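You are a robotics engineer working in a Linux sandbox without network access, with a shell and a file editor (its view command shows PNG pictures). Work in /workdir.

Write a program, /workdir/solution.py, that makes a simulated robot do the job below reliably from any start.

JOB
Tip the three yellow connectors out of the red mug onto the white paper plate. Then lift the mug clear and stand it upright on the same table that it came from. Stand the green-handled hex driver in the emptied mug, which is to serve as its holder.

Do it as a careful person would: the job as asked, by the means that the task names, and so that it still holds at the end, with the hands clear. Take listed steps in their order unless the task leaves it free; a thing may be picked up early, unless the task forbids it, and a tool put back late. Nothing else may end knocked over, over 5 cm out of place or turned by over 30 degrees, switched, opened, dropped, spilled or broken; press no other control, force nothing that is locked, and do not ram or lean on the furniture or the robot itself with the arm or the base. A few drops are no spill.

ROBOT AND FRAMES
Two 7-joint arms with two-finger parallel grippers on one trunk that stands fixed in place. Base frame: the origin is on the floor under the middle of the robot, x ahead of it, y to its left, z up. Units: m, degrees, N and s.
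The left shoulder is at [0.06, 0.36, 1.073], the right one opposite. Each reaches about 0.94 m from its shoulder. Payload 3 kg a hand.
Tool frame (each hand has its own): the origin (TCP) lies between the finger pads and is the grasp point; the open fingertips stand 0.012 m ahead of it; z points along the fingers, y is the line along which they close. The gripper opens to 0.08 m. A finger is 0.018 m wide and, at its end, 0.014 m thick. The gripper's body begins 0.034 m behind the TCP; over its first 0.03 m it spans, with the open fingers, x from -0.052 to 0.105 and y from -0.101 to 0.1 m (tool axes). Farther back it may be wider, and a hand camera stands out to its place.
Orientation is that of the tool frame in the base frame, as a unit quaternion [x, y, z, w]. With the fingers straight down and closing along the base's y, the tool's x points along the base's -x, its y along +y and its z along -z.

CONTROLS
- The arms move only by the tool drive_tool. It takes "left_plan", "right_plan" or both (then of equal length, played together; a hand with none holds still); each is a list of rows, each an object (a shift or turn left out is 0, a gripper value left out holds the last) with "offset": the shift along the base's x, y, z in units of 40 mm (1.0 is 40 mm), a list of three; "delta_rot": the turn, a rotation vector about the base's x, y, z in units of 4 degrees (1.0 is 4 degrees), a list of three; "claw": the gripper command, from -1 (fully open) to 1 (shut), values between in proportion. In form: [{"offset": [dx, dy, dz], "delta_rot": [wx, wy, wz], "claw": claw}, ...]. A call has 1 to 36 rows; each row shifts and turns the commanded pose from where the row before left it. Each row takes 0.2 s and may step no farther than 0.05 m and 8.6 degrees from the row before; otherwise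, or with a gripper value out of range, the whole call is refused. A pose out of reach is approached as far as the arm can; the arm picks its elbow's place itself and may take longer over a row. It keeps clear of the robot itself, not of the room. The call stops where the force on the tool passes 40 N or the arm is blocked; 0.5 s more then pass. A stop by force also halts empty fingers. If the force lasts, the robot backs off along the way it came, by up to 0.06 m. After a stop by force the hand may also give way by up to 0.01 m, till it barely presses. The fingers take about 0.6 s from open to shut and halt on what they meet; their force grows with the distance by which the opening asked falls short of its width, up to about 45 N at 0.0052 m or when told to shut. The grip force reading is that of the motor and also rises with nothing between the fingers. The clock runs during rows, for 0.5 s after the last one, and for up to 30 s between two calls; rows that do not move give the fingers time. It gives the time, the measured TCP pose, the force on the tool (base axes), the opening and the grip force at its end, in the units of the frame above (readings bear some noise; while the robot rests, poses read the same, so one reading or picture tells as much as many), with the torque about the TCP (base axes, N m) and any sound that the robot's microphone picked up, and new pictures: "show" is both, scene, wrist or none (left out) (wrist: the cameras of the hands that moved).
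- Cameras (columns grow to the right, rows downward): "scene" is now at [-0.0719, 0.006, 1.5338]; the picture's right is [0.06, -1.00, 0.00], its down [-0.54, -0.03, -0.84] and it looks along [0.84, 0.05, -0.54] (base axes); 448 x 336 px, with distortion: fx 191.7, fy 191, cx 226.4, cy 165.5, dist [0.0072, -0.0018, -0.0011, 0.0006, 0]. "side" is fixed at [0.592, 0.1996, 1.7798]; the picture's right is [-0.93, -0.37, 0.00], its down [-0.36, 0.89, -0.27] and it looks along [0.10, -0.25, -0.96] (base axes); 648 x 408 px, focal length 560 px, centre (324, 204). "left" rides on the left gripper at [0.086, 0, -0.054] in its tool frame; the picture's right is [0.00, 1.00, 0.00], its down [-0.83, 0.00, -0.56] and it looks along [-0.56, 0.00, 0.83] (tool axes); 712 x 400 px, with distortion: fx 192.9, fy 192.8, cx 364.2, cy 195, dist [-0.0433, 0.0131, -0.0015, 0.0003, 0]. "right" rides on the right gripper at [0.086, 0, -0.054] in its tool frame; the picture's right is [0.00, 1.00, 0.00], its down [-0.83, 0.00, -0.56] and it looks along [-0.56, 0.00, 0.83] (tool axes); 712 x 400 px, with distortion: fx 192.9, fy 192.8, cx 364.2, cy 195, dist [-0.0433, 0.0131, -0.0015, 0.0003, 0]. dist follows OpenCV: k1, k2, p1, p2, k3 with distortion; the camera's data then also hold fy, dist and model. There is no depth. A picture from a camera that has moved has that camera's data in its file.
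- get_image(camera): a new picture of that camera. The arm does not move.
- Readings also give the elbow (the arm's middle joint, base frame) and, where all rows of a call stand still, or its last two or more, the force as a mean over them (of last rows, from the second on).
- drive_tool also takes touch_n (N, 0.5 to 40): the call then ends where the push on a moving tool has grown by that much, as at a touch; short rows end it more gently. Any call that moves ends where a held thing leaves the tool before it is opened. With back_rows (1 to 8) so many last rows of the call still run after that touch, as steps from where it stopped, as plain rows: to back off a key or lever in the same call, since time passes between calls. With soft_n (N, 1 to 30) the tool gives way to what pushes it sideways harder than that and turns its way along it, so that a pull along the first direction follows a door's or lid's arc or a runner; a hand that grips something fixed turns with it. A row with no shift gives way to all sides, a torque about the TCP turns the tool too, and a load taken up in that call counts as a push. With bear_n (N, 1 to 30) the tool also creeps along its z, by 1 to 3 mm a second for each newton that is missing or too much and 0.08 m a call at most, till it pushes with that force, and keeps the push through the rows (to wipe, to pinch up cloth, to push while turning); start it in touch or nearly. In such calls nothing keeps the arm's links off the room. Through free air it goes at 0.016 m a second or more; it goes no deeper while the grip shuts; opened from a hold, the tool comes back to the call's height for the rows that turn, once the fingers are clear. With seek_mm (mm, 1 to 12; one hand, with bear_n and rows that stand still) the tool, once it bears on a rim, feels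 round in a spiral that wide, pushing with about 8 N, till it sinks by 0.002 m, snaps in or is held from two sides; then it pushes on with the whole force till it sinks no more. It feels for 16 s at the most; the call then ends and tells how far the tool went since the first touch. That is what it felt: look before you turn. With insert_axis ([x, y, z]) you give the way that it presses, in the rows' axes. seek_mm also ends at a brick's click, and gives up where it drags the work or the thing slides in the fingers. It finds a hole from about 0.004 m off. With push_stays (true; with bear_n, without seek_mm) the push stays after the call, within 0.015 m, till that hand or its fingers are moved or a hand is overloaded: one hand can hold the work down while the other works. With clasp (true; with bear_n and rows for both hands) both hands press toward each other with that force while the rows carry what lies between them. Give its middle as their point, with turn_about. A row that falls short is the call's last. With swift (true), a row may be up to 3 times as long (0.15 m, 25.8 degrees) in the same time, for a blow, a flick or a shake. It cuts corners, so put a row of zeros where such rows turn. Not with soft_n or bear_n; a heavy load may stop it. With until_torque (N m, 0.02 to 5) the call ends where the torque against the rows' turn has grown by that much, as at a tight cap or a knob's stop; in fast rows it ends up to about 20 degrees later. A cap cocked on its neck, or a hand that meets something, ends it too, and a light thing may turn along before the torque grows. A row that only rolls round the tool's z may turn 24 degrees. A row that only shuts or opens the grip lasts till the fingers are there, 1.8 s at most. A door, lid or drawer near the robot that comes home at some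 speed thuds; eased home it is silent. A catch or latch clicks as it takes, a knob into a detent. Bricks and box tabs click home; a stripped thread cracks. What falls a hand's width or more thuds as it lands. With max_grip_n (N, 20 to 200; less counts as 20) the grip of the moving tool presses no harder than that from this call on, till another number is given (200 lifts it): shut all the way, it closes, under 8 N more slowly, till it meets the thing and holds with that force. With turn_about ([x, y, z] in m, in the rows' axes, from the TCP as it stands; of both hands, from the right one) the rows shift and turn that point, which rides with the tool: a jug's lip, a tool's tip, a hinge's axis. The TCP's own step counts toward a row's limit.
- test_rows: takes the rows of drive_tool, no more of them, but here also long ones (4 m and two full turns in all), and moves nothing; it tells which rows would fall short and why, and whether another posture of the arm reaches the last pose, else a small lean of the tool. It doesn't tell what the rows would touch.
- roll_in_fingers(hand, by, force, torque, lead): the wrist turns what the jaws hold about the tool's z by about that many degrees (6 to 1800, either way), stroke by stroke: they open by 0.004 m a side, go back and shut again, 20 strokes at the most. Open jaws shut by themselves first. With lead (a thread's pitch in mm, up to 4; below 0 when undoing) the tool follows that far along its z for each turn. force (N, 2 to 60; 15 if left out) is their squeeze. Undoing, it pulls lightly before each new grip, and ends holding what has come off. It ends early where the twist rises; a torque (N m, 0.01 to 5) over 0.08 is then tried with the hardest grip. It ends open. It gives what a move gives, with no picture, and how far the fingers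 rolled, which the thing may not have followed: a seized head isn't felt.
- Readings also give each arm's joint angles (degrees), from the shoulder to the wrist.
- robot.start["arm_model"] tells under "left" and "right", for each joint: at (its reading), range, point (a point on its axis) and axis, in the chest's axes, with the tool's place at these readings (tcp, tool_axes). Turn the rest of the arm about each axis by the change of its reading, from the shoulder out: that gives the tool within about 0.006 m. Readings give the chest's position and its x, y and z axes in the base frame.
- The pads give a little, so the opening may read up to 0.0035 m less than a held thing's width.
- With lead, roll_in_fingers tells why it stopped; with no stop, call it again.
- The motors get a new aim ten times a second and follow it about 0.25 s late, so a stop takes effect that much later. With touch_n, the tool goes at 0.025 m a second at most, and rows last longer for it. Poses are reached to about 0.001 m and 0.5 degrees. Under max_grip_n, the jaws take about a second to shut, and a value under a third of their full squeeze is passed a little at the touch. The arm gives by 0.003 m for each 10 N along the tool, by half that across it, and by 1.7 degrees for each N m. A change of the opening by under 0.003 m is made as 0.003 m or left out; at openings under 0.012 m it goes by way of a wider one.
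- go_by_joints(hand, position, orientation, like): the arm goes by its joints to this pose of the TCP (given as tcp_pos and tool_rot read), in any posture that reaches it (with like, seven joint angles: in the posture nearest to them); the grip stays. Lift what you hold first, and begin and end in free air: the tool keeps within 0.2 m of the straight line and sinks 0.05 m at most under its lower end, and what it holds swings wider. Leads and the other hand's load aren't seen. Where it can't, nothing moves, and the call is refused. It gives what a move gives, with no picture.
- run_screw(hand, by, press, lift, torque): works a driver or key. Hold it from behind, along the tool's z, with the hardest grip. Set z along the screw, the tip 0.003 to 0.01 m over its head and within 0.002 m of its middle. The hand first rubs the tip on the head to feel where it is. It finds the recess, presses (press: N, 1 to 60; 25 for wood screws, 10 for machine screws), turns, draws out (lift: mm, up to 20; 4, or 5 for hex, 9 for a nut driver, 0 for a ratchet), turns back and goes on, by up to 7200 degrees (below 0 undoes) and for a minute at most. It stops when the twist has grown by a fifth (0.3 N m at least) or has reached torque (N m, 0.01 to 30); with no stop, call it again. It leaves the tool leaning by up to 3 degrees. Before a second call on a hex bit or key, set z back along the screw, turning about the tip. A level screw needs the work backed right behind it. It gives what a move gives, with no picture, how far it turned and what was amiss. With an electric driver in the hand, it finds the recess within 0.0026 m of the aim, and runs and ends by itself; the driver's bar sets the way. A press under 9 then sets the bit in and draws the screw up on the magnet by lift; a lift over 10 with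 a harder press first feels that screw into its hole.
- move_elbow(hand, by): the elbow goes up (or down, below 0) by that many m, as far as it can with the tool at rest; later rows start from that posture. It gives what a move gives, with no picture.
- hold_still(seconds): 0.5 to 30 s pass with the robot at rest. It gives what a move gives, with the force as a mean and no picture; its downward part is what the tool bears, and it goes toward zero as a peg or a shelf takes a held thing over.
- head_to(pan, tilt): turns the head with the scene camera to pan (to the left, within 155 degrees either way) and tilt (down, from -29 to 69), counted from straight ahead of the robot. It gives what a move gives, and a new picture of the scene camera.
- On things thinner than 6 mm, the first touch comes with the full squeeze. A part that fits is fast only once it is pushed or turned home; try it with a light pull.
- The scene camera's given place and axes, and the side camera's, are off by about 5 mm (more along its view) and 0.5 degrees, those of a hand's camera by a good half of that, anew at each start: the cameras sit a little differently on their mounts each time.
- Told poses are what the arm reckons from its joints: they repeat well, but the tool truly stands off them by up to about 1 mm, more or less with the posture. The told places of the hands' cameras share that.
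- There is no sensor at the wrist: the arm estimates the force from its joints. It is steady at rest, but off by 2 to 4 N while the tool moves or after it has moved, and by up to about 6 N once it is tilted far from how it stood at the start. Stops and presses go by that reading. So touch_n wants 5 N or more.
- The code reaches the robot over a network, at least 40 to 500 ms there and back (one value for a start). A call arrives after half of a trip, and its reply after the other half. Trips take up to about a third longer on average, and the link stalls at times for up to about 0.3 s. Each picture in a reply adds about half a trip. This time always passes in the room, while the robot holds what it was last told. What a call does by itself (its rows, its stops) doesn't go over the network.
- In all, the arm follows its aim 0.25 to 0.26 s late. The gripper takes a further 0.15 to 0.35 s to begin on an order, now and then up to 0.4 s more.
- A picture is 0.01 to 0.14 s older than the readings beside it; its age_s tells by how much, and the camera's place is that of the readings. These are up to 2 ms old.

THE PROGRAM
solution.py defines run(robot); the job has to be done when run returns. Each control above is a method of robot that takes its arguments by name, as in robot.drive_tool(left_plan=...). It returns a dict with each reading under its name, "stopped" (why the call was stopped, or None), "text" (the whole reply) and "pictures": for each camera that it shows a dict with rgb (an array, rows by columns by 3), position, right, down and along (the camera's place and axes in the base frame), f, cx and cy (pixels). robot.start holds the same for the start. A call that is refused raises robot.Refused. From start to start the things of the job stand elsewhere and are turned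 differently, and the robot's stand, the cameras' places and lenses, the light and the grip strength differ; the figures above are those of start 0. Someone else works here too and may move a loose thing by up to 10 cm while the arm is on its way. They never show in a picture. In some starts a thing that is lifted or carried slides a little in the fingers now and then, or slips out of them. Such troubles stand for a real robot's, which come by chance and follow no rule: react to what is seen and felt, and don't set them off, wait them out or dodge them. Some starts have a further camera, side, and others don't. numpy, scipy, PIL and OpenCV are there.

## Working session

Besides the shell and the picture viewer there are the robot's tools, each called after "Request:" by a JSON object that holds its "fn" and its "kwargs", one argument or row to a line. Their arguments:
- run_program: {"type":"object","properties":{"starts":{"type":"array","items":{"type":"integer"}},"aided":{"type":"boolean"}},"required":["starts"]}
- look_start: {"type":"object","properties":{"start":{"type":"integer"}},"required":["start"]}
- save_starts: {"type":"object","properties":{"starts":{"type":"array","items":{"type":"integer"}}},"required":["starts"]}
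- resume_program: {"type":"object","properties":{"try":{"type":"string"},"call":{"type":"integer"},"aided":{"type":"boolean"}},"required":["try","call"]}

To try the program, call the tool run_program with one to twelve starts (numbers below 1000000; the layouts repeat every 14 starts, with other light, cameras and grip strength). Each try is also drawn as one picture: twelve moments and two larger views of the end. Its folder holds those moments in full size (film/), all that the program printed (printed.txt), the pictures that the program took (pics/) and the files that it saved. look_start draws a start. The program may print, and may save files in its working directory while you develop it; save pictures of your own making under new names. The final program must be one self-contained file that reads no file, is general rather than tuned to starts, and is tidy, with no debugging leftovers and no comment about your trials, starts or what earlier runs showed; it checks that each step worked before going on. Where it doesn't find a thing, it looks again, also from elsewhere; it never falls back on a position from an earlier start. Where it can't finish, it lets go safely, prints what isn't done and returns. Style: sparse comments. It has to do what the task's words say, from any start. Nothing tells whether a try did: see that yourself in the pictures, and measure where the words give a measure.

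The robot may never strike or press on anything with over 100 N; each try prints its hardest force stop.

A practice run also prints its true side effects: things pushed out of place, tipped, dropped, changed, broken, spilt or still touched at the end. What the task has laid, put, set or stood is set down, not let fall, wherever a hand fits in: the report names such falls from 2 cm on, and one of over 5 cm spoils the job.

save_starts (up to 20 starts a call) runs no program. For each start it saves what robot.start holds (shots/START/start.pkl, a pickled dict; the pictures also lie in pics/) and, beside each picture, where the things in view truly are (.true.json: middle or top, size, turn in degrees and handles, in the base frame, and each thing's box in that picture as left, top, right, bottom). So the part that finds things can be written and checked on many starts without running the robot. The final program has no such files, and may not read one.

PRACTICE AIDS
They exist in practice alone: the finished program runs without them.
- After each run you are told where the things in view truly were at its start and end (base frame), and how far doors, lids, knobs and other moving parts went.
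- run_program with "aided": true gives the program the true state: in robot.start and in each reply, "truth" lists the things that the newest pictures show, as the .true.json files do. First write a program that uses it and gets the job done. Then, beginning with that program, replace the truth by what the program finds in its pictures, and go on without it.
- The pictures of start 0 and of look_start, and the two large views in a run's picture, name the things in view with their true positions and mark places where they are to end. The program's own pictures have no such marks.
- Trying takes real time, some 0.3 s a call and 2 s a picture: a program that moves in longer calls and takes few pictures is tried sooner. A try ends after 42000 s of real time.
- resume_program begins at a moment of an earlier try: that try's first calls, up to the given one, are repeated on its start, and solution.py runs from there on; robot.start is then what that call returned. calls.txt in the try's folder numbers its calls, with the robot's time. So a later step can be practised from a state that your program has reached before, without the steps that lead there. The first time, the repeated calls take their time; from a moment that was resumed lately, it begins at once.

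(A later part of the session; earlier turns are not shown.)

```bash
cd /workdir && cat src/d_*.py src/e_*.py
```

```text
class Setback(Exception):
    """A step has not worked, so things have to be looked at anew."""


class Chain:
    """An arm's joints, for telling beforehand how easily it takes a pose."""

    def __init__(self, start, hand):
        model = start["arm_model"][hand]
        chest = Pose(start["chest position"], np.array(start["chest axes"]).T)
        self.zero, self.limits = np.array(model["at"]), np.array(model["range"])
        self.points, self.axes = chest.place(model["point"]), np.array(model["axis"]) @ chest.R.T
        self.tool = chest @ Pose(model["tcp"], np.array(model["tool_axes"]).T)

    def forward(self, angles):
        link, points, axes = Pose(np.zeros(3)), [], []
        turns = Rotation.from_rotvec(self.axes * (angles - self.zero)[:, None], degrees=True).as_matrix()
        for point, axis, rotation in zip(self.points, self.axes, turns):
            points.append(link.place(point))
            axes.append(link.R @ axis)
            link = link @ Pose(point - rotation @ point, rotation)
        return link @ self.tool, np.array(points), np.array(axes)

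    def solve(self, pose):
        """Joint angles with the elbow up, and the degrees to spare before a limit (below 0: out of reach)."""
        angles, spare = self.converge(pose, self.zero * [1, 1, 0, 1, 1, 1, 1])
        if angles[5] < 0:
            flipped = np.append(angles[:4], [angles[4] + 180, -angles[5], angles[6]])
            return max((angles, spare), self.converge(pose, flipped), key=lambda solution: solution[1])
        return angles, spare

    def converge(self, pose, angles):
        free = [0, 1, 3, 4, 5]
        for _ in range(20):
            tool, points, axes = self.forward(angles)
            error = np.append(pose.p - tool.p, 0.3 * (pose.R[:, 2] - tool.R[:, 2]))
            if np.linalg.norm(error) < 0.001:
                break
            slopes = np.hstack([np.cross(axes, tool.p - points), 0.3 * np.cross(axes, tool.R[:, 2])])[free]
            step = np.degrees(np.linalg.solve(slopes @ slopes.T + 2e-4 * np.eye(5), slopes @ error))
            angles[free] += step * min(1, 25 / np.abs(step).max())
            angles[3] = max(angles[3], STRAIGHT_ELBOW)
        roll = azimuth(tool.R.T @ pose.R[:, 0]) * np.sign(axes[6] @ tool.R[:, 2])
        angles[4], angles[6] = wrap(angles[4]), wrap(angles[6] + roll, self.limits[6].mean())
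        spare = min((angles - self.limits[:, 0]).min(), (self.limits[:, 1] - angles).min(), angles[3] - STRAIGHT_ELBOW)
        return angles, spare if np.linalg.norm(error) < 0.001 else -1.0

    def reaches(self, poses, spare):
        return all(self.solve(pose)[1] > spare for pose in poses)


def subdivide(start, poses, step, swing):
    path = []
    for last, pose in zip([start] + poses, poses):
        rotation = turn_between(last, pose)
        count = int(max(np.linalg.norm(pose.p - last.p) / step, np.linalg.norm(rotation) / swing) + 0.999) or 1
        path += [Pose(last.p + share * (pose.p - last.p), turn(rotation, share) @ last.R)
                 for share in np.arange(1, count + 1) / count]
    return path


def bearing_mug(mug, held):
    """The tool pose for a held mug's pose; where the wrist would dip too low, for that of its lowest edge alone."""
    tool = mug @ held.inverse()
    if tool.tilt() < LEVEL_TOOL:
        tool = Pose(tool.p, turn(unit(np.cross(Z, tool.R[:, 2])), LEVEL_TOOL - tool.tilt()) @ tool.R)
    edge = MUG_BODY[(tool @ held).place(MUG_BODY)[:, 2].argmin()]
    return tool + (mug.place(edge) - (tool @ held).place(edge))


class Arm:
    def __init__(self, robot, hand):
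        self.robot, self.hand = robot, hand
        self.side = 1 if hand == "left" else -1
        self.chain = Chain(robot.start, hand)
        self.load = self.held = self.pinch = self.width = self.view = None
        self.floor, self.wary = 0.0, False
        self.read(robot.start)
        self.mount = mount_error(View(robot.start["pictures"][hand], self.pose, self.opening))

    def read(self, reply):
        self.pose = Pose(reply[f"{self.hand}_tcp_pos"], Rotation.from_quat(reply[f"{self.hand}_tool_rot"]).as_matrix())
        self.opening = reply[f"{self.hand}_gripper_width"]
        self.angles = np.array(reply[f"{self.hand}_joint angles"])

    def look(self):
        picture = self.robot.get_image(camera=self.hand)["pictures"][self.hand]
        self.view = View(picture, self.pose, self.opening, self.mount)
        return self.view

    def plan(self, path):
        return {f"{self.hand}_plan": [
            {"offset": ((pose.p - last.p) / 0.04).tolist(), "delta_rot": (turn_between(last, pose) / 4).tolist()}
            for last, pose in zip([self.pose] + path, path)]}

    def can_follow(self, poses):
        try:
            return "would fall short" not in self.robot.test_rows(**self.plan(poses))["text"]
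        except self.robot.Refused:
            return False

    def move(self, poses, step=0.04, swing=8.0, touch=None):
        """Go through the poses; with touch (N), stop at a touch and tell whether there was one."""
        if min(pose.lowest(HOUSING) for pose in poses) < min(self.floor, self.pose.lowest(HOUSING) - 0.001):
            raise Setback(f"the {self.hand} hand would meet the table")
        options = {"touch_n": touch or 20} if touch or self.wary else {}
        while poses:
            path = subdivide(self.pose, poses, step, min(swing, 3) if self.wary else swing)
            path, poses = path[:36], path[36:]
            reply = self.robot.drive_tool(**self.plan(path), **options)
            self.read(reply)
            stop = reply["stopped"] or ""
            if self.load is not None and (self.opening < (self.width - SHUT) / 3 or "left the tool" in stop):
                self.load = self.held = None
                self.grip(0)
                raise Setback("it slipped out of the fingers")
            if stop and touch:
                return True
            if stop or np.linalg.norm(self.pose.p - path[-1].p) > 0.008:
                self.wary = True
                raise Setback(f"the {self.hand} arm fell short: {stop}")
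        return False

    def carry(self, poses, **options):
        """As move, for poses of the held thing."""
        return self.move([bearing_mug(pose, self.held) if self.load is MUG_POINTS else pose @ self.held.inverse()
                          for pose in poses], **options)

    def shift(self, places, **options):
        """As move, for places of the TCP, without turning."""
        return self.move([Pose(place, self.pose.R) for place in places], **options)

    def grip(self, opening):
        claw = 1 - 2 * opening / OPEN
        self.read(self.robot.drive_tool(**{f"{self.hand}_plan": [{"claw": claw}]}))

    def hold(self, load, held):
        self.load, self.held, self.pinch, self.width = load, held, held.inverse().p, self.opening

    def raised(self, pose, level):
        """The pose, lifted if need be till the hand and its load are above a level."""
        points = HAND if self.load is None else np.vstack([HAND, self.held.place(self.load)])
        return pose + max(level - pose.lowest(points), 0) * Z

    def route(self, goal, level):
        """Up to a level, across while the wrist turns the way that its joints allow, and down."""
        first, last = self.raised(self.pose, level), self.raised(goal, level)
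        change = self.chain.solve(last)[0] - self.angles
        count = int(np.abs(change).max() / 35) + 1
        between = [Pose(first.p + share * (last.p - first.p), self.chain.forward(self.angles + share * change)[0].R)
                   for share in np.arange(1, count) / count]
        return [first] + [self.raised(pose, level) for pose in between] + [last, goal]


def watching(target, yaw, slope, distance):
    """The tool pose whose camera sees the target along yaw, slope degrees below level, clear of the fingers."""
    rotation = turn(Z, yaw) @ turn(Y, min(slope - 66, 0)) @ DOWN
    return Pose(target - distance * turn(Z, yaw) @ turn(Y, slope) @ X - rotation @ CAMERA, rotation)


def handle_grip(slope):
    """The tool in the mug's frame, pinching the top of the handle with the camera above."""
    return Pose(HANDLE_TOP, turn(Y, slope - 90) @ DOWN @ turn(Z, 180))


def rim_grips():
    """Tool poses in the mug's frame with a finger on either side of its wall, the plainest first."""
    return [Pose((MUG_R - 0.002) * heading(angle) + (MUG_H - 0.011) * Z,
                 turn(Z, angle) @ turn(X, slant) @ turn(Z, flip) @ DOWN)
            for slant, angle, flip in itertools.product(
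                (0, 22, -22, 35, -35, 48, -48), sorted(range(-130, 131, 10), key=abs), (90, -90))]


def above(mug, table):
    return mug + (table + CARRY_HEIGHT - mug.lowest(MUG_POINTS)) * Z


def righting(mug, table, swing=0.0):
    """The mug's way, just clear of the table, till it is upright and has swung round by so many degrees."""
    axis, middle = unit(np.cross(mug.R[:, 2], Z) + 1e-9 * X), (mug @ MUG_MIDDLE).p
    rotations = [turn(Z, min(2 * share, 1) * swing) @ turn(axis, share * mug.tilt()) @ mug.R
                 for share in np.linspace(0, 1, 9)]
    return [above(Pose(middle, rotation) @ MUG_MIDDLE.inverse(), table) for rotation in rotations]


def settling(mug, table):
    """A leaning mug's way down onto the edge of its foot, and about that edge till it stands."""
    axis = unit(np.cross(mug.R[:, 2], Z) + 1e-9 * X)
    edge = min(mug.place(circle(MUG_R - 0.003)), key=lambda point: point[2])
    return [Pose(np.append(edge[:2], table), turn(axis, share * mug.tilt())) @ (mug + -edge)
            for share in np.linspace(0, 1, 5)]


def dragging(spot):
    """The tool's way for drawing a mug that hangs on the fingers over the edge of its foot, till it stands."""
    return [Pose(spot + ahead * X + height * Z, handle_grip(33).R)
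            for ahead, height in ((0.07, 0.14), (0.06, 0.103), (-0.005, 0.098), (-0.035, 0.081), (-0.054, LOOP_HEIGHT))]


def pouring(plate, yaw, tilt):
    """The mug with its lip low over the plate's well, short of the middle by about the connectors' run."""
    rotation = turn(Z, yaw) @ turn(Y, tilt)
    return Pose(plate - 0.045 * heading(yaw) + CARRY_HEIGHT * Z - rotation @ [MUG_R, 0, MUG_H], rotation)


def carrying(mug, plate, yaw, upright):
    """The mug's way from its place to the brink of pouring: low, and upright for that share of it."""
    start, end = (mug @ MUG_MIDDLE).p, (pouring(plate, yaw, BRINK) @ MUG_MIDDLE).p
    way = []
    for share in np.linspace(0, 1, 9):
        tilt = BRINK * max(share - upright, 0) / (1 - upright)
        rotation = turn(Z, yaw + (1 - share) * wrap(azimuth(mug.R[:, 0]) - yaw)) @ turn(Y, tilt)
        middle = Pose(start + min(share / 0.8, 1) * (end - start), rotation)
        way.append(above(middle @ MUG_MIDDLE.inverse(), plate[2]))
    return way


def driver_grips():
    """Tool poses in the lying driver's frame, each with a cost that grows as it departs from the plain one."""
    grips = []
    for flip, lean, along, roll, skew in itertools.product(
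            (0, 180), (0, 10, -10, -18, -26, 20, 32), (-0.012, -0.026, 0.01, 0.03), (0, -7, 7), (0, -10, 10, -20, 20)):
        rotation = turn(Z, skew) @ turn(X, roll) @ turn(Y, -lean) @ turn(Z, flip) @ DOWN
        lift = -GRIP_R - (FINGERS @ rotation[2]).min()
        grip = Pose(along * X + lift * rotation[:, 2] / rotation[2, 2], rotation)
        if grip.lowest(HOUSING) > 0.004:
            cost = flip / 90 + abs(lean) / 20 + abs(along + 0.012) / 0.015 + abs(roll) / 4 + abs(skew) / 10
            grips.append((cost, grip))
    return grips


def inserting(mug, yaw):
    """The driver's way into the mug, tip first, leaning ever more toward yaw as it will when let go."""
    way = []
    for back, height, lean in ((0, MUG_H + 0.05, 12), (0, MUG_H + 0.015, 12), (0.012, 0.05, 17),
                               (0.023, MUG_FLOOR + 0.012, 26), (0.023, MUG_FLOOR, 26)):
        rotation = turn(Z, yaw + 180) @ turn(Y, 90 - lean)
        way.append(Pose(mug.p - back * heading(yaw) + height * Z - TIP * rotation[:, 0], rotation))
    return way


def solid_mug(mug):
    rings = [circle(MUG_R, height, 32) for height in np.linspace(0, MUG_H, 12)]
    return mug.place(np.vstack(rings + [MUG_POINTS, np.zeros(3)]))
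```

```bash
cd /workdir && sed -n 1,330p src/f_*.py
```

```text
class Job:
    def __init__(self, robot):
        self.robot = robot
        self.arms = [Arm(robot, "left"), Arm(robot, "right")]
        self.table = self.mug = self.home = self.plate = self.plate_home = self.driver = self.clutter = None
        self.way_back, self.plated, self.failed_grips = [], [], []
        self.lifted, self.tipped, self.facing = False, False, None

    def arms_by_side(self, left_first):
        return self.arms if left_first else self.arms[::-1]

    def other(self, arm):
        return self.arms[arm is self.arms[0]]

    def travel(self, arm, goal):
        level = self.table + TALLEST if self.table else arm.pose.p[2] - FINGERTIP
        if np.linalg.norm(goal.p - arm.pose.p) > 0.01 or np.linalg.norm(turn_between(goal, arm.pose)) > 3:
            arm.move(arm.route(goal, level))

    def park(self, arm, x=0.62, y=0.3, yaw=-20):
        height = self.table + 0.33 if self.table else arm.pose.p[2]
        self.travel(arm, Pose((x, arm.side * y, height), turn(Z, arm.side * yaw) @ DOWN))

    def park_both(self, *place):
        inner, outer = sorted(self.arms, key=lambda arm: arm.side * arm.pose.p[1])
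        try:
            self.park(inner, *place)
        finally:
            self.park(outer, *place)

    def make_way(self, arm):
        if self.other(arm).load is None:
            self.park(self.other(arm), 0.5, 0.5, 0)

    def failures_at(self, pose):
        return sum(np.linalg.norm(pose.p - other.p) < 0.02 and np.linalg.norm(turn_between(pose, other)) < 15
                   for other in self.failed_grips)

    def let_go(self, arm, opening=AJAR):
        arm.load = arm.held = None
        arm.grip(opening)
        arm.move([arm.pose.backed(STANDOFF)], step=0.012)

    # Looking

    def look(self):
        return [arm.look() for arm in self.arms]

    def look_at(self, arm, target, yaw, slope, distance):
        pose = watching(target, yaw, slope, distance)
        inward = unit((arm.chain.points[0] - pose.p) * [1, 1, 0])
        nearer = (pose + shift * inward for shift in np.arange(0, 0.3, 0.02))
        self.travel(arm, next((near for near in nearer if arm.chain.reaches([near], 12)), pose))
        return arm.look()

    def search(self, name, finder, views):
        """Look from one pair of places after another till the finder gives something."""
        found = finder(views)
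        for lookout in LOOKOUTS:
            if found is not None:
                return found
            self.park_both(*lookout)
            found = finder(self.look())
        if found is None:
            raise Setback(f"the {name} is not to be seen")
        return found

    def spot_mug(self, views):
        if self.mug is not None:
            mug, overlap = refit_mug(views, self.mug)
            if overlap > 0.78 and mug.tilt() < 1:
                return mug
        red = locate_red(views)
        if red is None:
            return None
        foot = np.append(red[:2], self.table or red[2] - 0.04)
        mug, overlap = search_mug(views, foot, free_height=self.table is None)
        if overlap < 0.78 and self.lifted:
            fallen, better = search_fallen_mug(views, foot)
            if better > overlap + 0.03:
                mug, overlap = fallen, better
        return mug if overlap > 0.65 else None

    def spot_plate(self, views):
        for near, within in ((self.plate, 0.15), (self.home, 0.55)):
            if near is not None:
                plate, score = find_plate(views, self.table, near, within)
                if score > 0.42:
                    return plate
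        return None

    def spot_driver(self, views):
        found = [(np.linalg.norm(driver.p - view.eye), driver) for view in views
                 for driver in [find_driver(view, self.table)] if driver is not None]
        return min(found, key=lambda pair: pair[0])[1] if found else None

    def survey(self):
        views = self.look()
        self.mug = self.search("mug", self.spot_mug, views)
        if not self.lifted:
            self.table, self.home = self.mug.p[2], self.mug.p
        for arm in self.arms:
            arm.floor = self.table
        if self.mug.tilt() < 1:
            self.plate = self.search("plate", self.spot_plate, views)
        elif self.plate_home is None:  # A fallen mug may have shoved the plate, or lie on it.
            self.plate_home, self.tipped = self.plate, True
        self.driver = self.spot_driver(views) or self.driver
        self.clutter = Clutter(views, self.table, solid_mug(self.mug))
        return views

    def clear_round_mug(self, poses):
        """Whether the hand keeps off other things; close to the mug, its outline would pass for one."""
        points = np.vstack([pose.place(HAND) for pose in poses])
        return self.clutter.room(points[flat_distance(points, (self.mug @ MUG_MIDDLE).p) > 0.14]) > 0.008

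    # The mug

    def can_take_mug(self, arm, grip, way):
        reach = [(self.mug @ grip).backed(STANDOFF), self.mug @ grip]
        poses = reach + [mug @ grip for mug in way]
        if not (arm.chain.reaches(poses, 8) and self.clear_round_mug(reach)):
            return False
        self.make_way(arm)
        return arm.can_follow(arm.route(reach[0], self.table + TALLEST) + poses[1:])

    def plan_pour(self):
        """An arm, a grip and a manner of pouring, best with the mug well back from the table's near edge."""
        if abs(azimuth(self.mug.R[:, 0])) > 60:
            return None
        arms = self.arms_by_side(self.plate[1] > self.mug.p[1])
        slopes = np.roll([33, 42, 25], -(self.failures_at(self.mug @ handle_grip(33)) // 2))
        for arm, aim, slope, yaw, upright in itertools.product(
                arms, (0.01 * X, -0.04 * X), slopes, (125, 105, 90, 75), (0.5, 0.25, 0)):
            grip, yaw = handle_grip(slope), arm.side * yaw
            way = carrying(self.mug, self.plate + aim, yaw, upright) + [pouring(self.plate + aim, yaw, 130)]
            if self.can_take_mug(arm, grip, way):
                return arm, grip, aim, yaw, upright
        return None

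    def plan_move(self):
        """An arm, a grip and a way for standing the mug on a free spot, best with its handle toward the robot."""
        spot, upright = self.free_spot() + CARRY_HEIGHT * Z, righting(self.mug, self.table)[-1]
        grips = [grip for grip in [handle_grip(slope) for slope in (33, 20, 10)] + rim_grips()
                 if (self.mug @ grip).lowest(HAND) > self.table + 0.012]
        grips.sort(key=lambda grip: self.failures_at(self.mug @ grip))
        for facing in sorted(range(-150, 181, 30), key=abs):
            way = righting(self.mug, self.table, wrap(facing - azimuth(upright.R[:, 0])))
            for grip, arm in itertools.product(grips, self.arms_by_side(self.mug.p[1] > 0)):
                if self.can_take_mug(arm, grip, way + [Pose(spot, way[-1].R)]):
                    return arm, grip, way
        raise Setback("no arm can get at the mug")

    def sight_mug(self, arm, grip, tolerance):
        view = arm.look()
        mug, overlap = refit_mug([view], self.mug, free_height=True)
        if overlap < 0.5 or np.linalg.norm(mug.place(grip.p) - self.mug.place(grip.p)) > tolerance:
            raise Setback("the mug is not where it was")
        self.mug = mug
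        return view

    def take_mug(self, arm, grip, views):
        self.failed_grips.append(self.mug @ grip)
        arm.grip(AJAR)
        self.travel(arm, (self.mug @ grip).backed(STANDOFF))
        view = self.sight_mug(arm, grip, 0.03)
        self.clutter = Clutter(views + [view], self.table, solid_mug(self.mug))
        arm.move([(self.mug @ grip).backed(STANDOFF)], step=0.02)
        for gap in (0.05, 0.03, 0, 0):
            if arm.move([(self.mug @ grip).backed(gap)], step=0.01, touch=8):
                raise Setback("the fingers met something on their way to the mug")
            self.sight_mug(arm, grip, 0.01)
        if not self.lifted:
            self.table = self.plate[2] = self.mug.p[2]
        self.lifted, self.facing, self.way_back = True, np.eye(3), righting(self.mug, self.table)
        arm.grip(0)
        if not SHUT < arm.opening < 0.018:
            raise Setback("the fingers missed the mug")
        arm.hold(MUG_POINTS, arm.pose.inverse() @ self.mug)
        arm.carry(self.way_back[:1], step=0.008)
        if not self.check_hold(arm):
            self.lower_loads()
            raise Setback("the mug has slid in the fingers")
        self.failed_grips.pop()

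    def check_hold(self, arm):
        """Measure how the mug sits in the fingers, and tell whether they still have it about where they took it."""
        held, overlap = fit_held_mug(arm.look(), arm.held)
        if overlap < 0.55:
            return False
        arm.held = held
        return np.linalg.norm(held.inverse().p - arm.pinch) < 0.012

    def unhook(self, arm):
        """A mug that has left the pinch may hang by its handle on the shut fingers; stand it before they open."""
        for _ in range(4):
            if not mug_hooked(arm.look()):
                return
            if arm.pose.p[2] < self.table + HANDLE_TOP[2] + 0.005:
                loop = np.append(arm.pose.backed(-0.007).p[:2], self.table + LOOP_HEIGHT)
                arm.shift([loop], step=0.003, touch=8)
                self.let_go(arm)
                return
            way = dragging(self.free_spot())
            arm.move(arm.route(way[0], self.table + 0.125), step=0.02, swing=4)
            arm.move(way[1:], step=0.005, touch=20)
        raise Setback("the mug hangs on the fingers")

    def check_plate(self, view, mug):
        view.open[view.outline(mug.place(MUG_BODY * [1.08, 1.08, 1.02]))] = 0
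        plate = self.spot_plate([view])
        if plate is None or flat_distance(plate, self.plate) > 0.04:
            raise Setback("the plate is not where it was")
        self.plate = plate

    def pour(self, arm, aim, yaw, upright):
        for first, last in ((0, 4), (4, 7), (7, 9)):
            if first < 5:
                self.check_plate(arm.view, arm.pose @ arm.held)
            way = carrying(self.mug, self.plate + aim, yaw, upright)
            self.way_back = way[round(8 * upright):][::-1]
            arm.carry(way[first:last], step=0.02, swing=5)
            if not self.check_hold(arm):
                raise Setback("the mug has slid in the fingers")
        self.tipped = True
        for tilt, swing in ((102, 1.5), (111, 0.9), (120, 0.9), (128, 0.9), (115, 4), (136, 4)):
            arm.carry([pouring(self.plate + aim, yaw, tilt)], step=0.005, swing=swing)
            self.check_hold(arm)
            mug = arm.pose @ arm.held
            swung_back = mug.tilt() < tilt - 18
            if (tilt > 115 or swung_back) and not yellow_in_mug(arm.view, mug):
                return
            if swung_back:
                break
        raise Setback("a connector stays in the mug")

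    def free_spot(self):
        """Bare table near the mug's first place, clear of the plate, and with room to pick up the driver."""
        def cost(spot):
            crowding = 0 if self.driver is None else max(0.17 - flat_distance(spot, self.driver.p), 0)
            lacking = max(PLATE_R + MUG_R + 0.025 - flat_distance(spot, self.plate),
                          MUG_R + 0.01 - self.clutter.margin(spot), 0.075 - self.clutter.inside(spot), 0)
            return flat_distance(spot, self.home) + 1.5 * crowding + 20 * lacking

        return min(level_grid(np.append(self.home[:2], self.table), 0.12, 0.01).reshape(-1, 3), key=cost)

    def put_mug(self, arm):
        """Lift the held mug clear, bring it back upright and stand it on a free spot."""
        mug = arm.pose @ arm.held
        if mug.tilt() > 20:
            arm.move([arm.pose + 0.015 * Z], step=0.008)
            reached = int(np.argmin([np.linalg.norm(pose.p - mug.p) for pose in self.way_back]))
            for first in range(reached, len(self.way_back), 2):
                self.check_hold(arm)
                arm.carry([pose + 0.015 * Z for pose in self.way_back[first:first + 2]], step=0.02, swing=5)
        self.check_hold(arm)
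        self.driver = self.spot_driver([arm.view]) or self.driver
        goal = Pose(self.free_spot(), self.facing)
        arm.carry([goal + (CARRY_HEIGHT + 0.005) * Z], step=0.02, swing=5)
        self.check_hold(arm)
        arm.carry([goal + 0.012 * Z], step=0.008, swing=3)
        self.set_mug_down(arm)

    def set_mug_down(self, arm):
        mug, grasp = arm.pose @ arm.held, arm.held.inverse().p
        way = settling(mug, self.table)
        if mug.tilt() > 8:
            arm.shift([pose.place(grasp) for pose in way], step=0.004, touch=15)
        if not arm.shift([way[-1].place(grasp) - 0.015 * Z], step=0.002, touch=5):
            raise Setback("the mug has not met the table")
        self.mug = way[-1]
        self.let_go(arm)

    def mug_is_empty(self):
        arm = self.arms_by_side(self.mug.p[1] > 0)[0]
        view = self.look_at(arm, self.mug.p, 45 * arm.side, 88, 0.26)
        self.park(arm)
        return not yellow_in_mug(view, self.mug)

    def empty_mug(self):
        for lookout in LOOKOUTS:
            views = self.survey()
            settled = self.mug.tilt() < 1 and flat_distance(self.mug.p, self.plate) > PLATE_R + MUG_R - 0.008
            if settled and self.plate_home is not None:
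                if not self.attempt(self.restore_plate, 3, self.recover):
                    print("Not done: sliding the plate back to its place.")
                self.plate_home = None
                self.clear_hands()
                continue
            if settled and self.tipped and self.mug_is_empty():
                return
            plan = settled and self.plan_pour()
            if plan:
                arm, grip, *manner = plan
                self.take_mug(arm, grip, views)
                self.pour(arm, *manner)
            elif settled and abs(azimuth(self.mug.R[:, 0])) < 15 and flat_distance(self.mug.p, self.free_spot()) < 0.02:
                self.park_both(*lookout)  # From elsewhere, a way that seemed blocked may show as free.
                continue
            else:
                arm, grip, way = self.plan_move()
                self.take_mug(arm, grip, views)
                self.way_back, self.facing = way, way[-1].R
            self.put_mug(arm)
            self.clear_hands()
        raise Setback("the mug does not come empty")

    # The plate and the connectors

    def restore_plate(self):
        """Draw the plate back by the wall of its well."""
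        arm = self.arms_by_side(self.plate[1] > self.mug.p[1])[0]
        for _ in range(3):
            views = [self.look_at(arm, self.plate, yaw, 72, 0.28) for yaw in (-50, 50)]
            self.plate = self.search("plate", self.spot_plate, views)
            shift, patches = self.plate_home - self.plate, find_connectors(views[-1], self.plate)
            if np.linalg.norm(shift) < 0.02:
                return
            if flat_distance(self.mug.p, self.plate_home) < PLATE_R + MUG_R:
                break
            spots = [self.plate + 0.05 * heading(azimuth(shift) + side) for side in (0, 20, -20, 40, -40)]
            spot = max(spots, key=lambda spot: min([0.03] + [flat_distance(spot, place) for place, _ in patches]))
            self.sweep(arm, spot + 0.005 * Z, shift + 0.005 * unit(shift), views)
        raise Setback("the plate does not slide back")

    def check_connectors(self):
        """Count them on the plate; bring back any that lies beside it, and level a pile that may hide one."""
        arm, views = self.arms_by_side(self.plate[1] > self.mug.p[1])[0], []
```

```bash
cd /workdir && sed -n 331,620p src/f_*.py
```

```text
        for yaw, slope in ((0, 72), (60, 40), (0, 40), (-50, 72), (-60, 40), (30, 40), (50, 72), (0, 88)):
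            views = views[-2:] + [self.look_at(arm, self.plate, yaw, slope, 0.28)]
            self.plate = self.search("plate", self.spot_plate, views[-1:])
            patches = find_connectors(views[-1], self.plate)
            self.plated = [place for place, count in patches if flat_distance(place, self.plate) < PLATE_R
                           for _ in range(count)]
            if len(self.plated) >= CONNECTORS:
                return
            strays = [place for place, _ in patches if flat_distance(place, self.plate) >= PLATE_R]
            if strays and len(views) > 1:
                self.take_connector(arm, min(strays, key=lambda place: flat_distance(place, self.plate)), views)
                self.lay_connector(arm)
                views = []
        if views and self.plated:
            pile = np.append(self.plated[0][:2], self.table + PILE_HEIGHT)
            across = 0.036 * heading(azimuth(self.plate - pile) + 65)
            self.sweep(arm, pile - across, 2 * across, views)
        raise Setback("not all connectors show on the plate")

    def reach_down(self, arm, places, clutter):
        """Poses with the fingertips at these places and the hand turned so as to have the most room."""
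        def room(poses):
            return min(clutter.room(pose.place(HAND)) for pose in poses)

        options = [[Pose(place + FINGERTIP * Z, turn(Z, yaw) @ turn(Y, lean) @ DOWN) for place in places]
                   for lean in (0, 20, -20) for yaw in range(-180, 180, 15)]
        best = max((poses for poses in options if arm.chain.reaches(poses + [poses[0] + 0.15 * Z], 10)),
                   key=lambda poses: min(room(poses), 0.025) - poses[0].R[2, 2] / 20, default=None)
        if best is None or room(best) < 0.004:
            raise Setback("the hand has no room to reach down")
        return best

    def sweep(self, arm, place, shift, views):
        """Draw the shut fingertips along from a place over the plate."""
        disc = self.plate + np.vstack([circle(radius) for radius in (0.03, WELL_R, PLATE_R)])
        clutter = Clutter(views, self.table, disc, solid_mug(self.mug))
        start, end = self.reach_down(arm, [place, place + shift], clutter)
        arm.grip(0)
        self.travel(arm, start + 0.04 * Z)
        arm.move([start, end], step=0.005, touch=8)
        arm.move([arm.pose + 0.04 * Z], step=0.02)
        arm.grip(AJAR)

    def take_connector(self, arm, place, views):
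        known = np.vstack([solid_mug(self.mug), self.plate + circle(PLATE_R, PLATE_H, 120)])
        goal, = self.reach_down(arm, [np.append(place[:2], self.table)], Clutter(views, self.table, place[None], known))
        arm.grip(AJAR)
        self.travel(arm, goal + 0.06 * Z)
        seen = [place for place, _ in find_connectors(arm.look(), np.append(goal.p[:2], self.table))
                if flat_distance(place, goal.p) < 0.015]
        if not seen:
            raise Setback("the stray connector is not where it was")
        goal.p[:2] = seen[0][:2]
        if arm.move([goal + 0.06 * Z, goal + 0.01 * Z], step=0.01, touch=8):
            raise Setback("the hand met something above the connector")
        arm.move([goal + -0.005 * Z], step=0.002, touch=5)
        arm.grip(0)
        if not 0.005 < arm.opening < 0.025:
            arm.grip(AJAR)
            raise Setback("the fingers missed the connector")
        arm.hold(CONNECTOR_POINTS, arm.pose.inverse() @ Pose(np.append(goal.p[:2], self.table)))
        arm.move([arm.pose + 0.03 * Z], step=0.01)

    def lay_connector(self, arm):
        spots = np.vstack([self.plate, self.plate + circle(WELL_R - 0.025, 0, 12)])
        spot = max(spots, key=lambda spot: min((flat_distance(spot, place) for place in self.plated), default=0))
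        goal = Pose(spot + 0.004 * Z) @ arm.held.inverse()
        self.travel(arm, goal + 0.025 * Z)
        arm.move([goal + -0.005 * Z], step=0.003, touch=5)
        self.let_go(arm, arm.opening + 0.008)

    # The driver

    def plan_insertion(self, arm, grip):
        """The heading in which the hand can put the driver into the mug with this grip, if there is one."""
        if grip.p[0] > 0:
            return None
        held, mug = pinched(grip.inverse()), cKDTree(solid_mug(self.mug))
        for yaw in -arm.side * np.array([90, 75, 105, 60, 120]):
            poses = [driver @ held.inverse() for driver in inserting(self.mug, yaw)]
            points = np.vstack([pose.place(HOUSING) for pose in poses])
            gap = mug.query(points, distance_upper_bound=0.02)[0].min()
            if (points[:, 2].min() > self.table + 0.025 and gap > 0.012
                    and self.clear_round_mug(poses) and arm.chain.reaches(poses[::2], 10)):
                return yaw
        return None

    def grip_room(self, arm, driver, grip):
        """The room round the hand at this grip, or 0 where the arm cannot take it."""
        pose = driver @ grip
        room = self.clutter.room(pose.place(HAND))
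        return room if room > 0.004 and arm.chain.reaches([pose, pose + HOVER * Z], 5) else 0.0

    def plan_driver(self, arm):
        """A grip, and the heading for the insertion, or None where the driver has to be laid elsewhere first."""
        def cost(option):
            plainness, grip = option
            cramped = max(0.035 - self.clutter.room((self.driver @ grip).place(HAND)), 0)
            return plainness + 150 * cramped + 2 * self.failures_at(self.driver @ grip)

        grips = [grip for _, grip in sorted(driver_grips(), key=cost) if self.grip_room(arm, self.driver, grip)]
        direct = (grip for grip in grips[:60]
                  if self.grip_room(arm, self.driver, grip) > 0.013 and self.plan_insertion(arm, grip) is not None)
        for grip in itertools.chain(direct, grips):
            if arm.can_follow(arm.route(self.driver @ grip + HOVER * Z, self.table + TALLEST) + [self.driver @ grip]):
                return grip, self.plan_insertion(arm, grip)
        raise Setback("the hand cannot get at the driver")

    def take_driver(self, arm, grip):
        self.failed_grips.append(self.driver @ grip)
        arm.grip(AJAR)
        self.travel(arm, self.driver @ grip + HOVER * Z)
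        expected, driver = self.driver, find_driver(arm.look(), self.table)
        if driver is None or flat_distance(driver.place(DRIVER_POINTS), expected.place(DRIVER_POINTS)).max() > 0.03:
            raise Setback("the driver is not where it was")
        self.driver, goal = driver, driver @ grip
        arm.move([goal + HOVER * Z])
        for height in (0.065, 0.03, 0.012):
            if arm.move([goal + height * Z], step=0.02, touch=8):
                raise Setback("the hand met something above the driver")
            if not driver_lies_at(arm.look(), driver):
                raise Setback("the driver is not where it was")
        arm.move([goal + -0.005 * Z], step=0.002, touch=5)
        for _ in range(3):
            arm.grip(0)
            if arm.opening < 2 * GRIP_R + 0.001:
                break
            arm.grip(arm.opening + 0.006)
        if not 0.013 < arm.opening < 2 * GRIP_R + 0.001:
            arm.grip(AJAR)
            raise Setback("the fingers missed the driver")
        self.failed_grips.pop()
        arm.hold(DRIVER_POINTS, pinched(arm.pose.inverse() @ self.driver))
        inward = self.off_the_edge(arm)
        arm.move([arm.pose + 0.004 * Z, arm.pose + 0.01 * Z + inward, arm.pose + 0.03 * Z + inward], step=0.01)

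    def off_the_edge(self, arm):
        """The shift that brings the driver's grip well over the table as it is lifted."""
        def cost(shift):
            cramped = self.clutter.room((arm.pose + shift).place(HAND)) < 0.015 and shift.any()
            return cramped + np.linalg.norm(shift) + 3 * max(0.08 - self.clutter.inside(self.driver.p + shift), 0)

        return min(level_grid(np.zeros(3), 0.08, 0.02).reshape(-1, 3).round(3), key=cost)

    def lay_driver(self, arm):
        """Lay the held driver down where the plainest grip will be easy."""
        plain, grip = min(driver_grips(), key=lambda option: option[0])[1], arm.held.inverse()
        places = [(np.linalg.norm(shift) + abs(yaw) / 1000, Pose(self.driver.p + shift, turn(Z, yaw) @ self.driver.R))
                  for shift in level_grid(np.zeros(3), 0.15, 0.03).reshape(-1, 3) for yaw in range(-90, 91, 30)]

        def suits(place):
            return (self.clutter.margin(place.place(DRIVER_POINTS)) > 0.04 and self.grip_room(arm, place, grip) > 0.015
                    and self.grip_room(arm, place, plain) > 0.035 and arm.chain.reaches([place @ plain], 20))

        goal = next((place for _, place in sorted(places, key=lambda pair: pair[0]) if suits(place)), self.driver)
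        self.travel(arm, goal @ grip + 0.06 * Z)
        arm.move([goal @ grip + -0.005 * Z], step=0.004, touch=5)
        self.driver = goal
        self.let_go(arm)

    def watch_driver(self, arm):
        helper = self.other(arm)
        for _ in range(3):
            held = measure_held_driver(helper.look(), arm.pose, arm.held)
            if held is not None:
                arm.held = held
                return helper.view
            helper.move([helper.pose + 0.04 * Z])
        raise Setback("the driver does not show in the fingers")

    def insert_driver(self, arm, yaw):
        self.travel(arm, inserting(self.mug, yaw)[0] @ arm.held.inverse())
        for _ in range(5):
            mug = self.spot_mug([self.watch_driver(arm)])
            if mug is None or mug.tilt() > 1:
                raise Setback("the mug is not where it was")
            self.mug, way = mug, inserting(mug, yaw)
            tip = (arm.pose @ arm.held).place(TIP * X)
            if np.linalg.norm(tip - way[1].place(TIP * X)) < 0.008:
                break
            arm.carry(way[:2] if flat_distance(tip, mug.p) > 0.02 else way[1:2], step=0.015, swing=4)
        else:
            raise Setback("the driver's tip does not stay over the mug")
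        if arm.carry(way[2:3], step=0.01, swing=4, touch=8):
            raise Setback("the driver met something on its way in")
        self.watch_driver(arm)
        if not arm.carry(way[3:4], step=0.01, swing=4, touch=8):
            arm.carry([way[4] + -0.008 * Z], step=0.002, touch=5)
        if (arm.pose @ arm.held).place(TIP * X)[2] > self.table + MUG_FLOOR + 0.02:
            raise Setback("the driver has not reached the mug's floor")
        self.let_go(arm)

    def stand_driver(self):
        views = self.look()
        self.mug = self.search("mug", self.spot_mug, views)
        if self.mug.tilt() > 1:
            self.empty_mug()
        elif driver_stands_in(views, self.mug):
            return
        self.driver = self.search("driver", self.spot_driver, views)
        arm, helper = self.arms_by_side(self.driver.p[1] > self.mug.p[1] - 0.05)
        self.park(helper)
        for _ in range(3):
            arm.grip(OPEN)
            bearing = azimuth(self.driver.p - arm.chain.points[0])
            close = [self.look_at(arm, self.driver.p, bearing + yaw * arm.side, 62, 0.3) for yaw in (40, -40)]
            self.driver = self.search("driver", self.spot_driver, close)
            self.clutter = Clutter(views + close, self.table, self.driver.place(DRIVER_POINTS), solid_mug(self.mug))
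            grip, yaw = self.plan_driver(arm)
            if yaw is not None:
                break
            self.take_driver(arm, grip)
            self.lay_driver(arm)
        else:
            raise Setback("the driver does not come to lie within an easy grip")
        self.travel(helper, watching(self.mug.p + 0.17 * Z, yaw + 110 * arm.side, 25, 0.34))
        self.take_driver(arm, grip)
        self.insert_driver(arm, yaw)
        arm.move([arm.raised(arm.pose, self.table + 0.2)])
        arm.grip(OPEN)
        views = [self.look_at(arm, self.mug.p + MUG_H * Z, -60 * arm.side, 55, 0.3), helper.look()]
        self.mug = self.search("mug", self.spot_mug, views)
        if self.mug.tilt() > 1 or not driver_stands_in(views, self.mug):
            raise Setback("the driver does not stand in the mug")

    # Running

    def clear_hands(self):
        for arm in self.arms:
            if arm.load is None and arm.opening <= SHUT:
                self.unhook(arm)
            if arm.load is MUG_POINTS:
                self.put_mug(arm)
            elif arm.load is DRIVER_POINTS:
                self.lay_driver(arm)
            elif arm.load is CONNECTOR_POINTS:
                self.lay_connector(arm)
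            elif self.table and arm.pose.lowest(HAND) < self.table + MUG_H:
                if arm.opening > SHUT:
                    arm.grip(max(arm.opening, AJAR))
                arm.move([arm.pose.backed(0.06)], step=0.012)
        self.park_both()
        for arm in self.arms:
            if arm.opening < OPEN - 0.002:
                arm.grip(OPEN)

    def lower_loads(self):
        """Set down what the hands hold just where it is."""
        for arm in self.arms:
            if arm.load is not None:
                lowest = (arm.pose @ arm.held).lowest(arm.load)
                way_down = min(lowest + 0.05, arm.pose.lowest(HOUSING) - 0.002) - self.table
                arm.move([arm.pose + -way_down * Z], step=0.004, touch=5)
                self.let_go(arm)

    def recover(self):
        for arm in self.arms:
            if arm.wary:
                self.attempt(lambda: self.make_way(arm), 1)
        if not self.attempt(self.clear_hands, 2):
            self.attempt(self.lower_loads, 2)
            self.attempt(self.clear_hands, 2)

    def attempt(self, step, tries, remedy=None):
        for _ in range(tries):
            try:
                step()
                return True
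            except (Setback, self.robot.Refused) as why:
                print(f"Setback: {why}")
            if remedy:
                remedy()
        return False


def run(robot):
    job = Job(robot)
    if not job.attempt(job.empty_mug, 8, job.recover):
        print("Not done: emptying the mug and standing it down, and standing the driver in it.")
        return
    if not job.attempt(job.check_connectors, 4, job.recover):
        print("Not done: getting all three connectors onto the plate.")
    if not job.attempt(job.stand_driver, 10, job.recover):
        print("Not done: standing the driver in the mug.")
```

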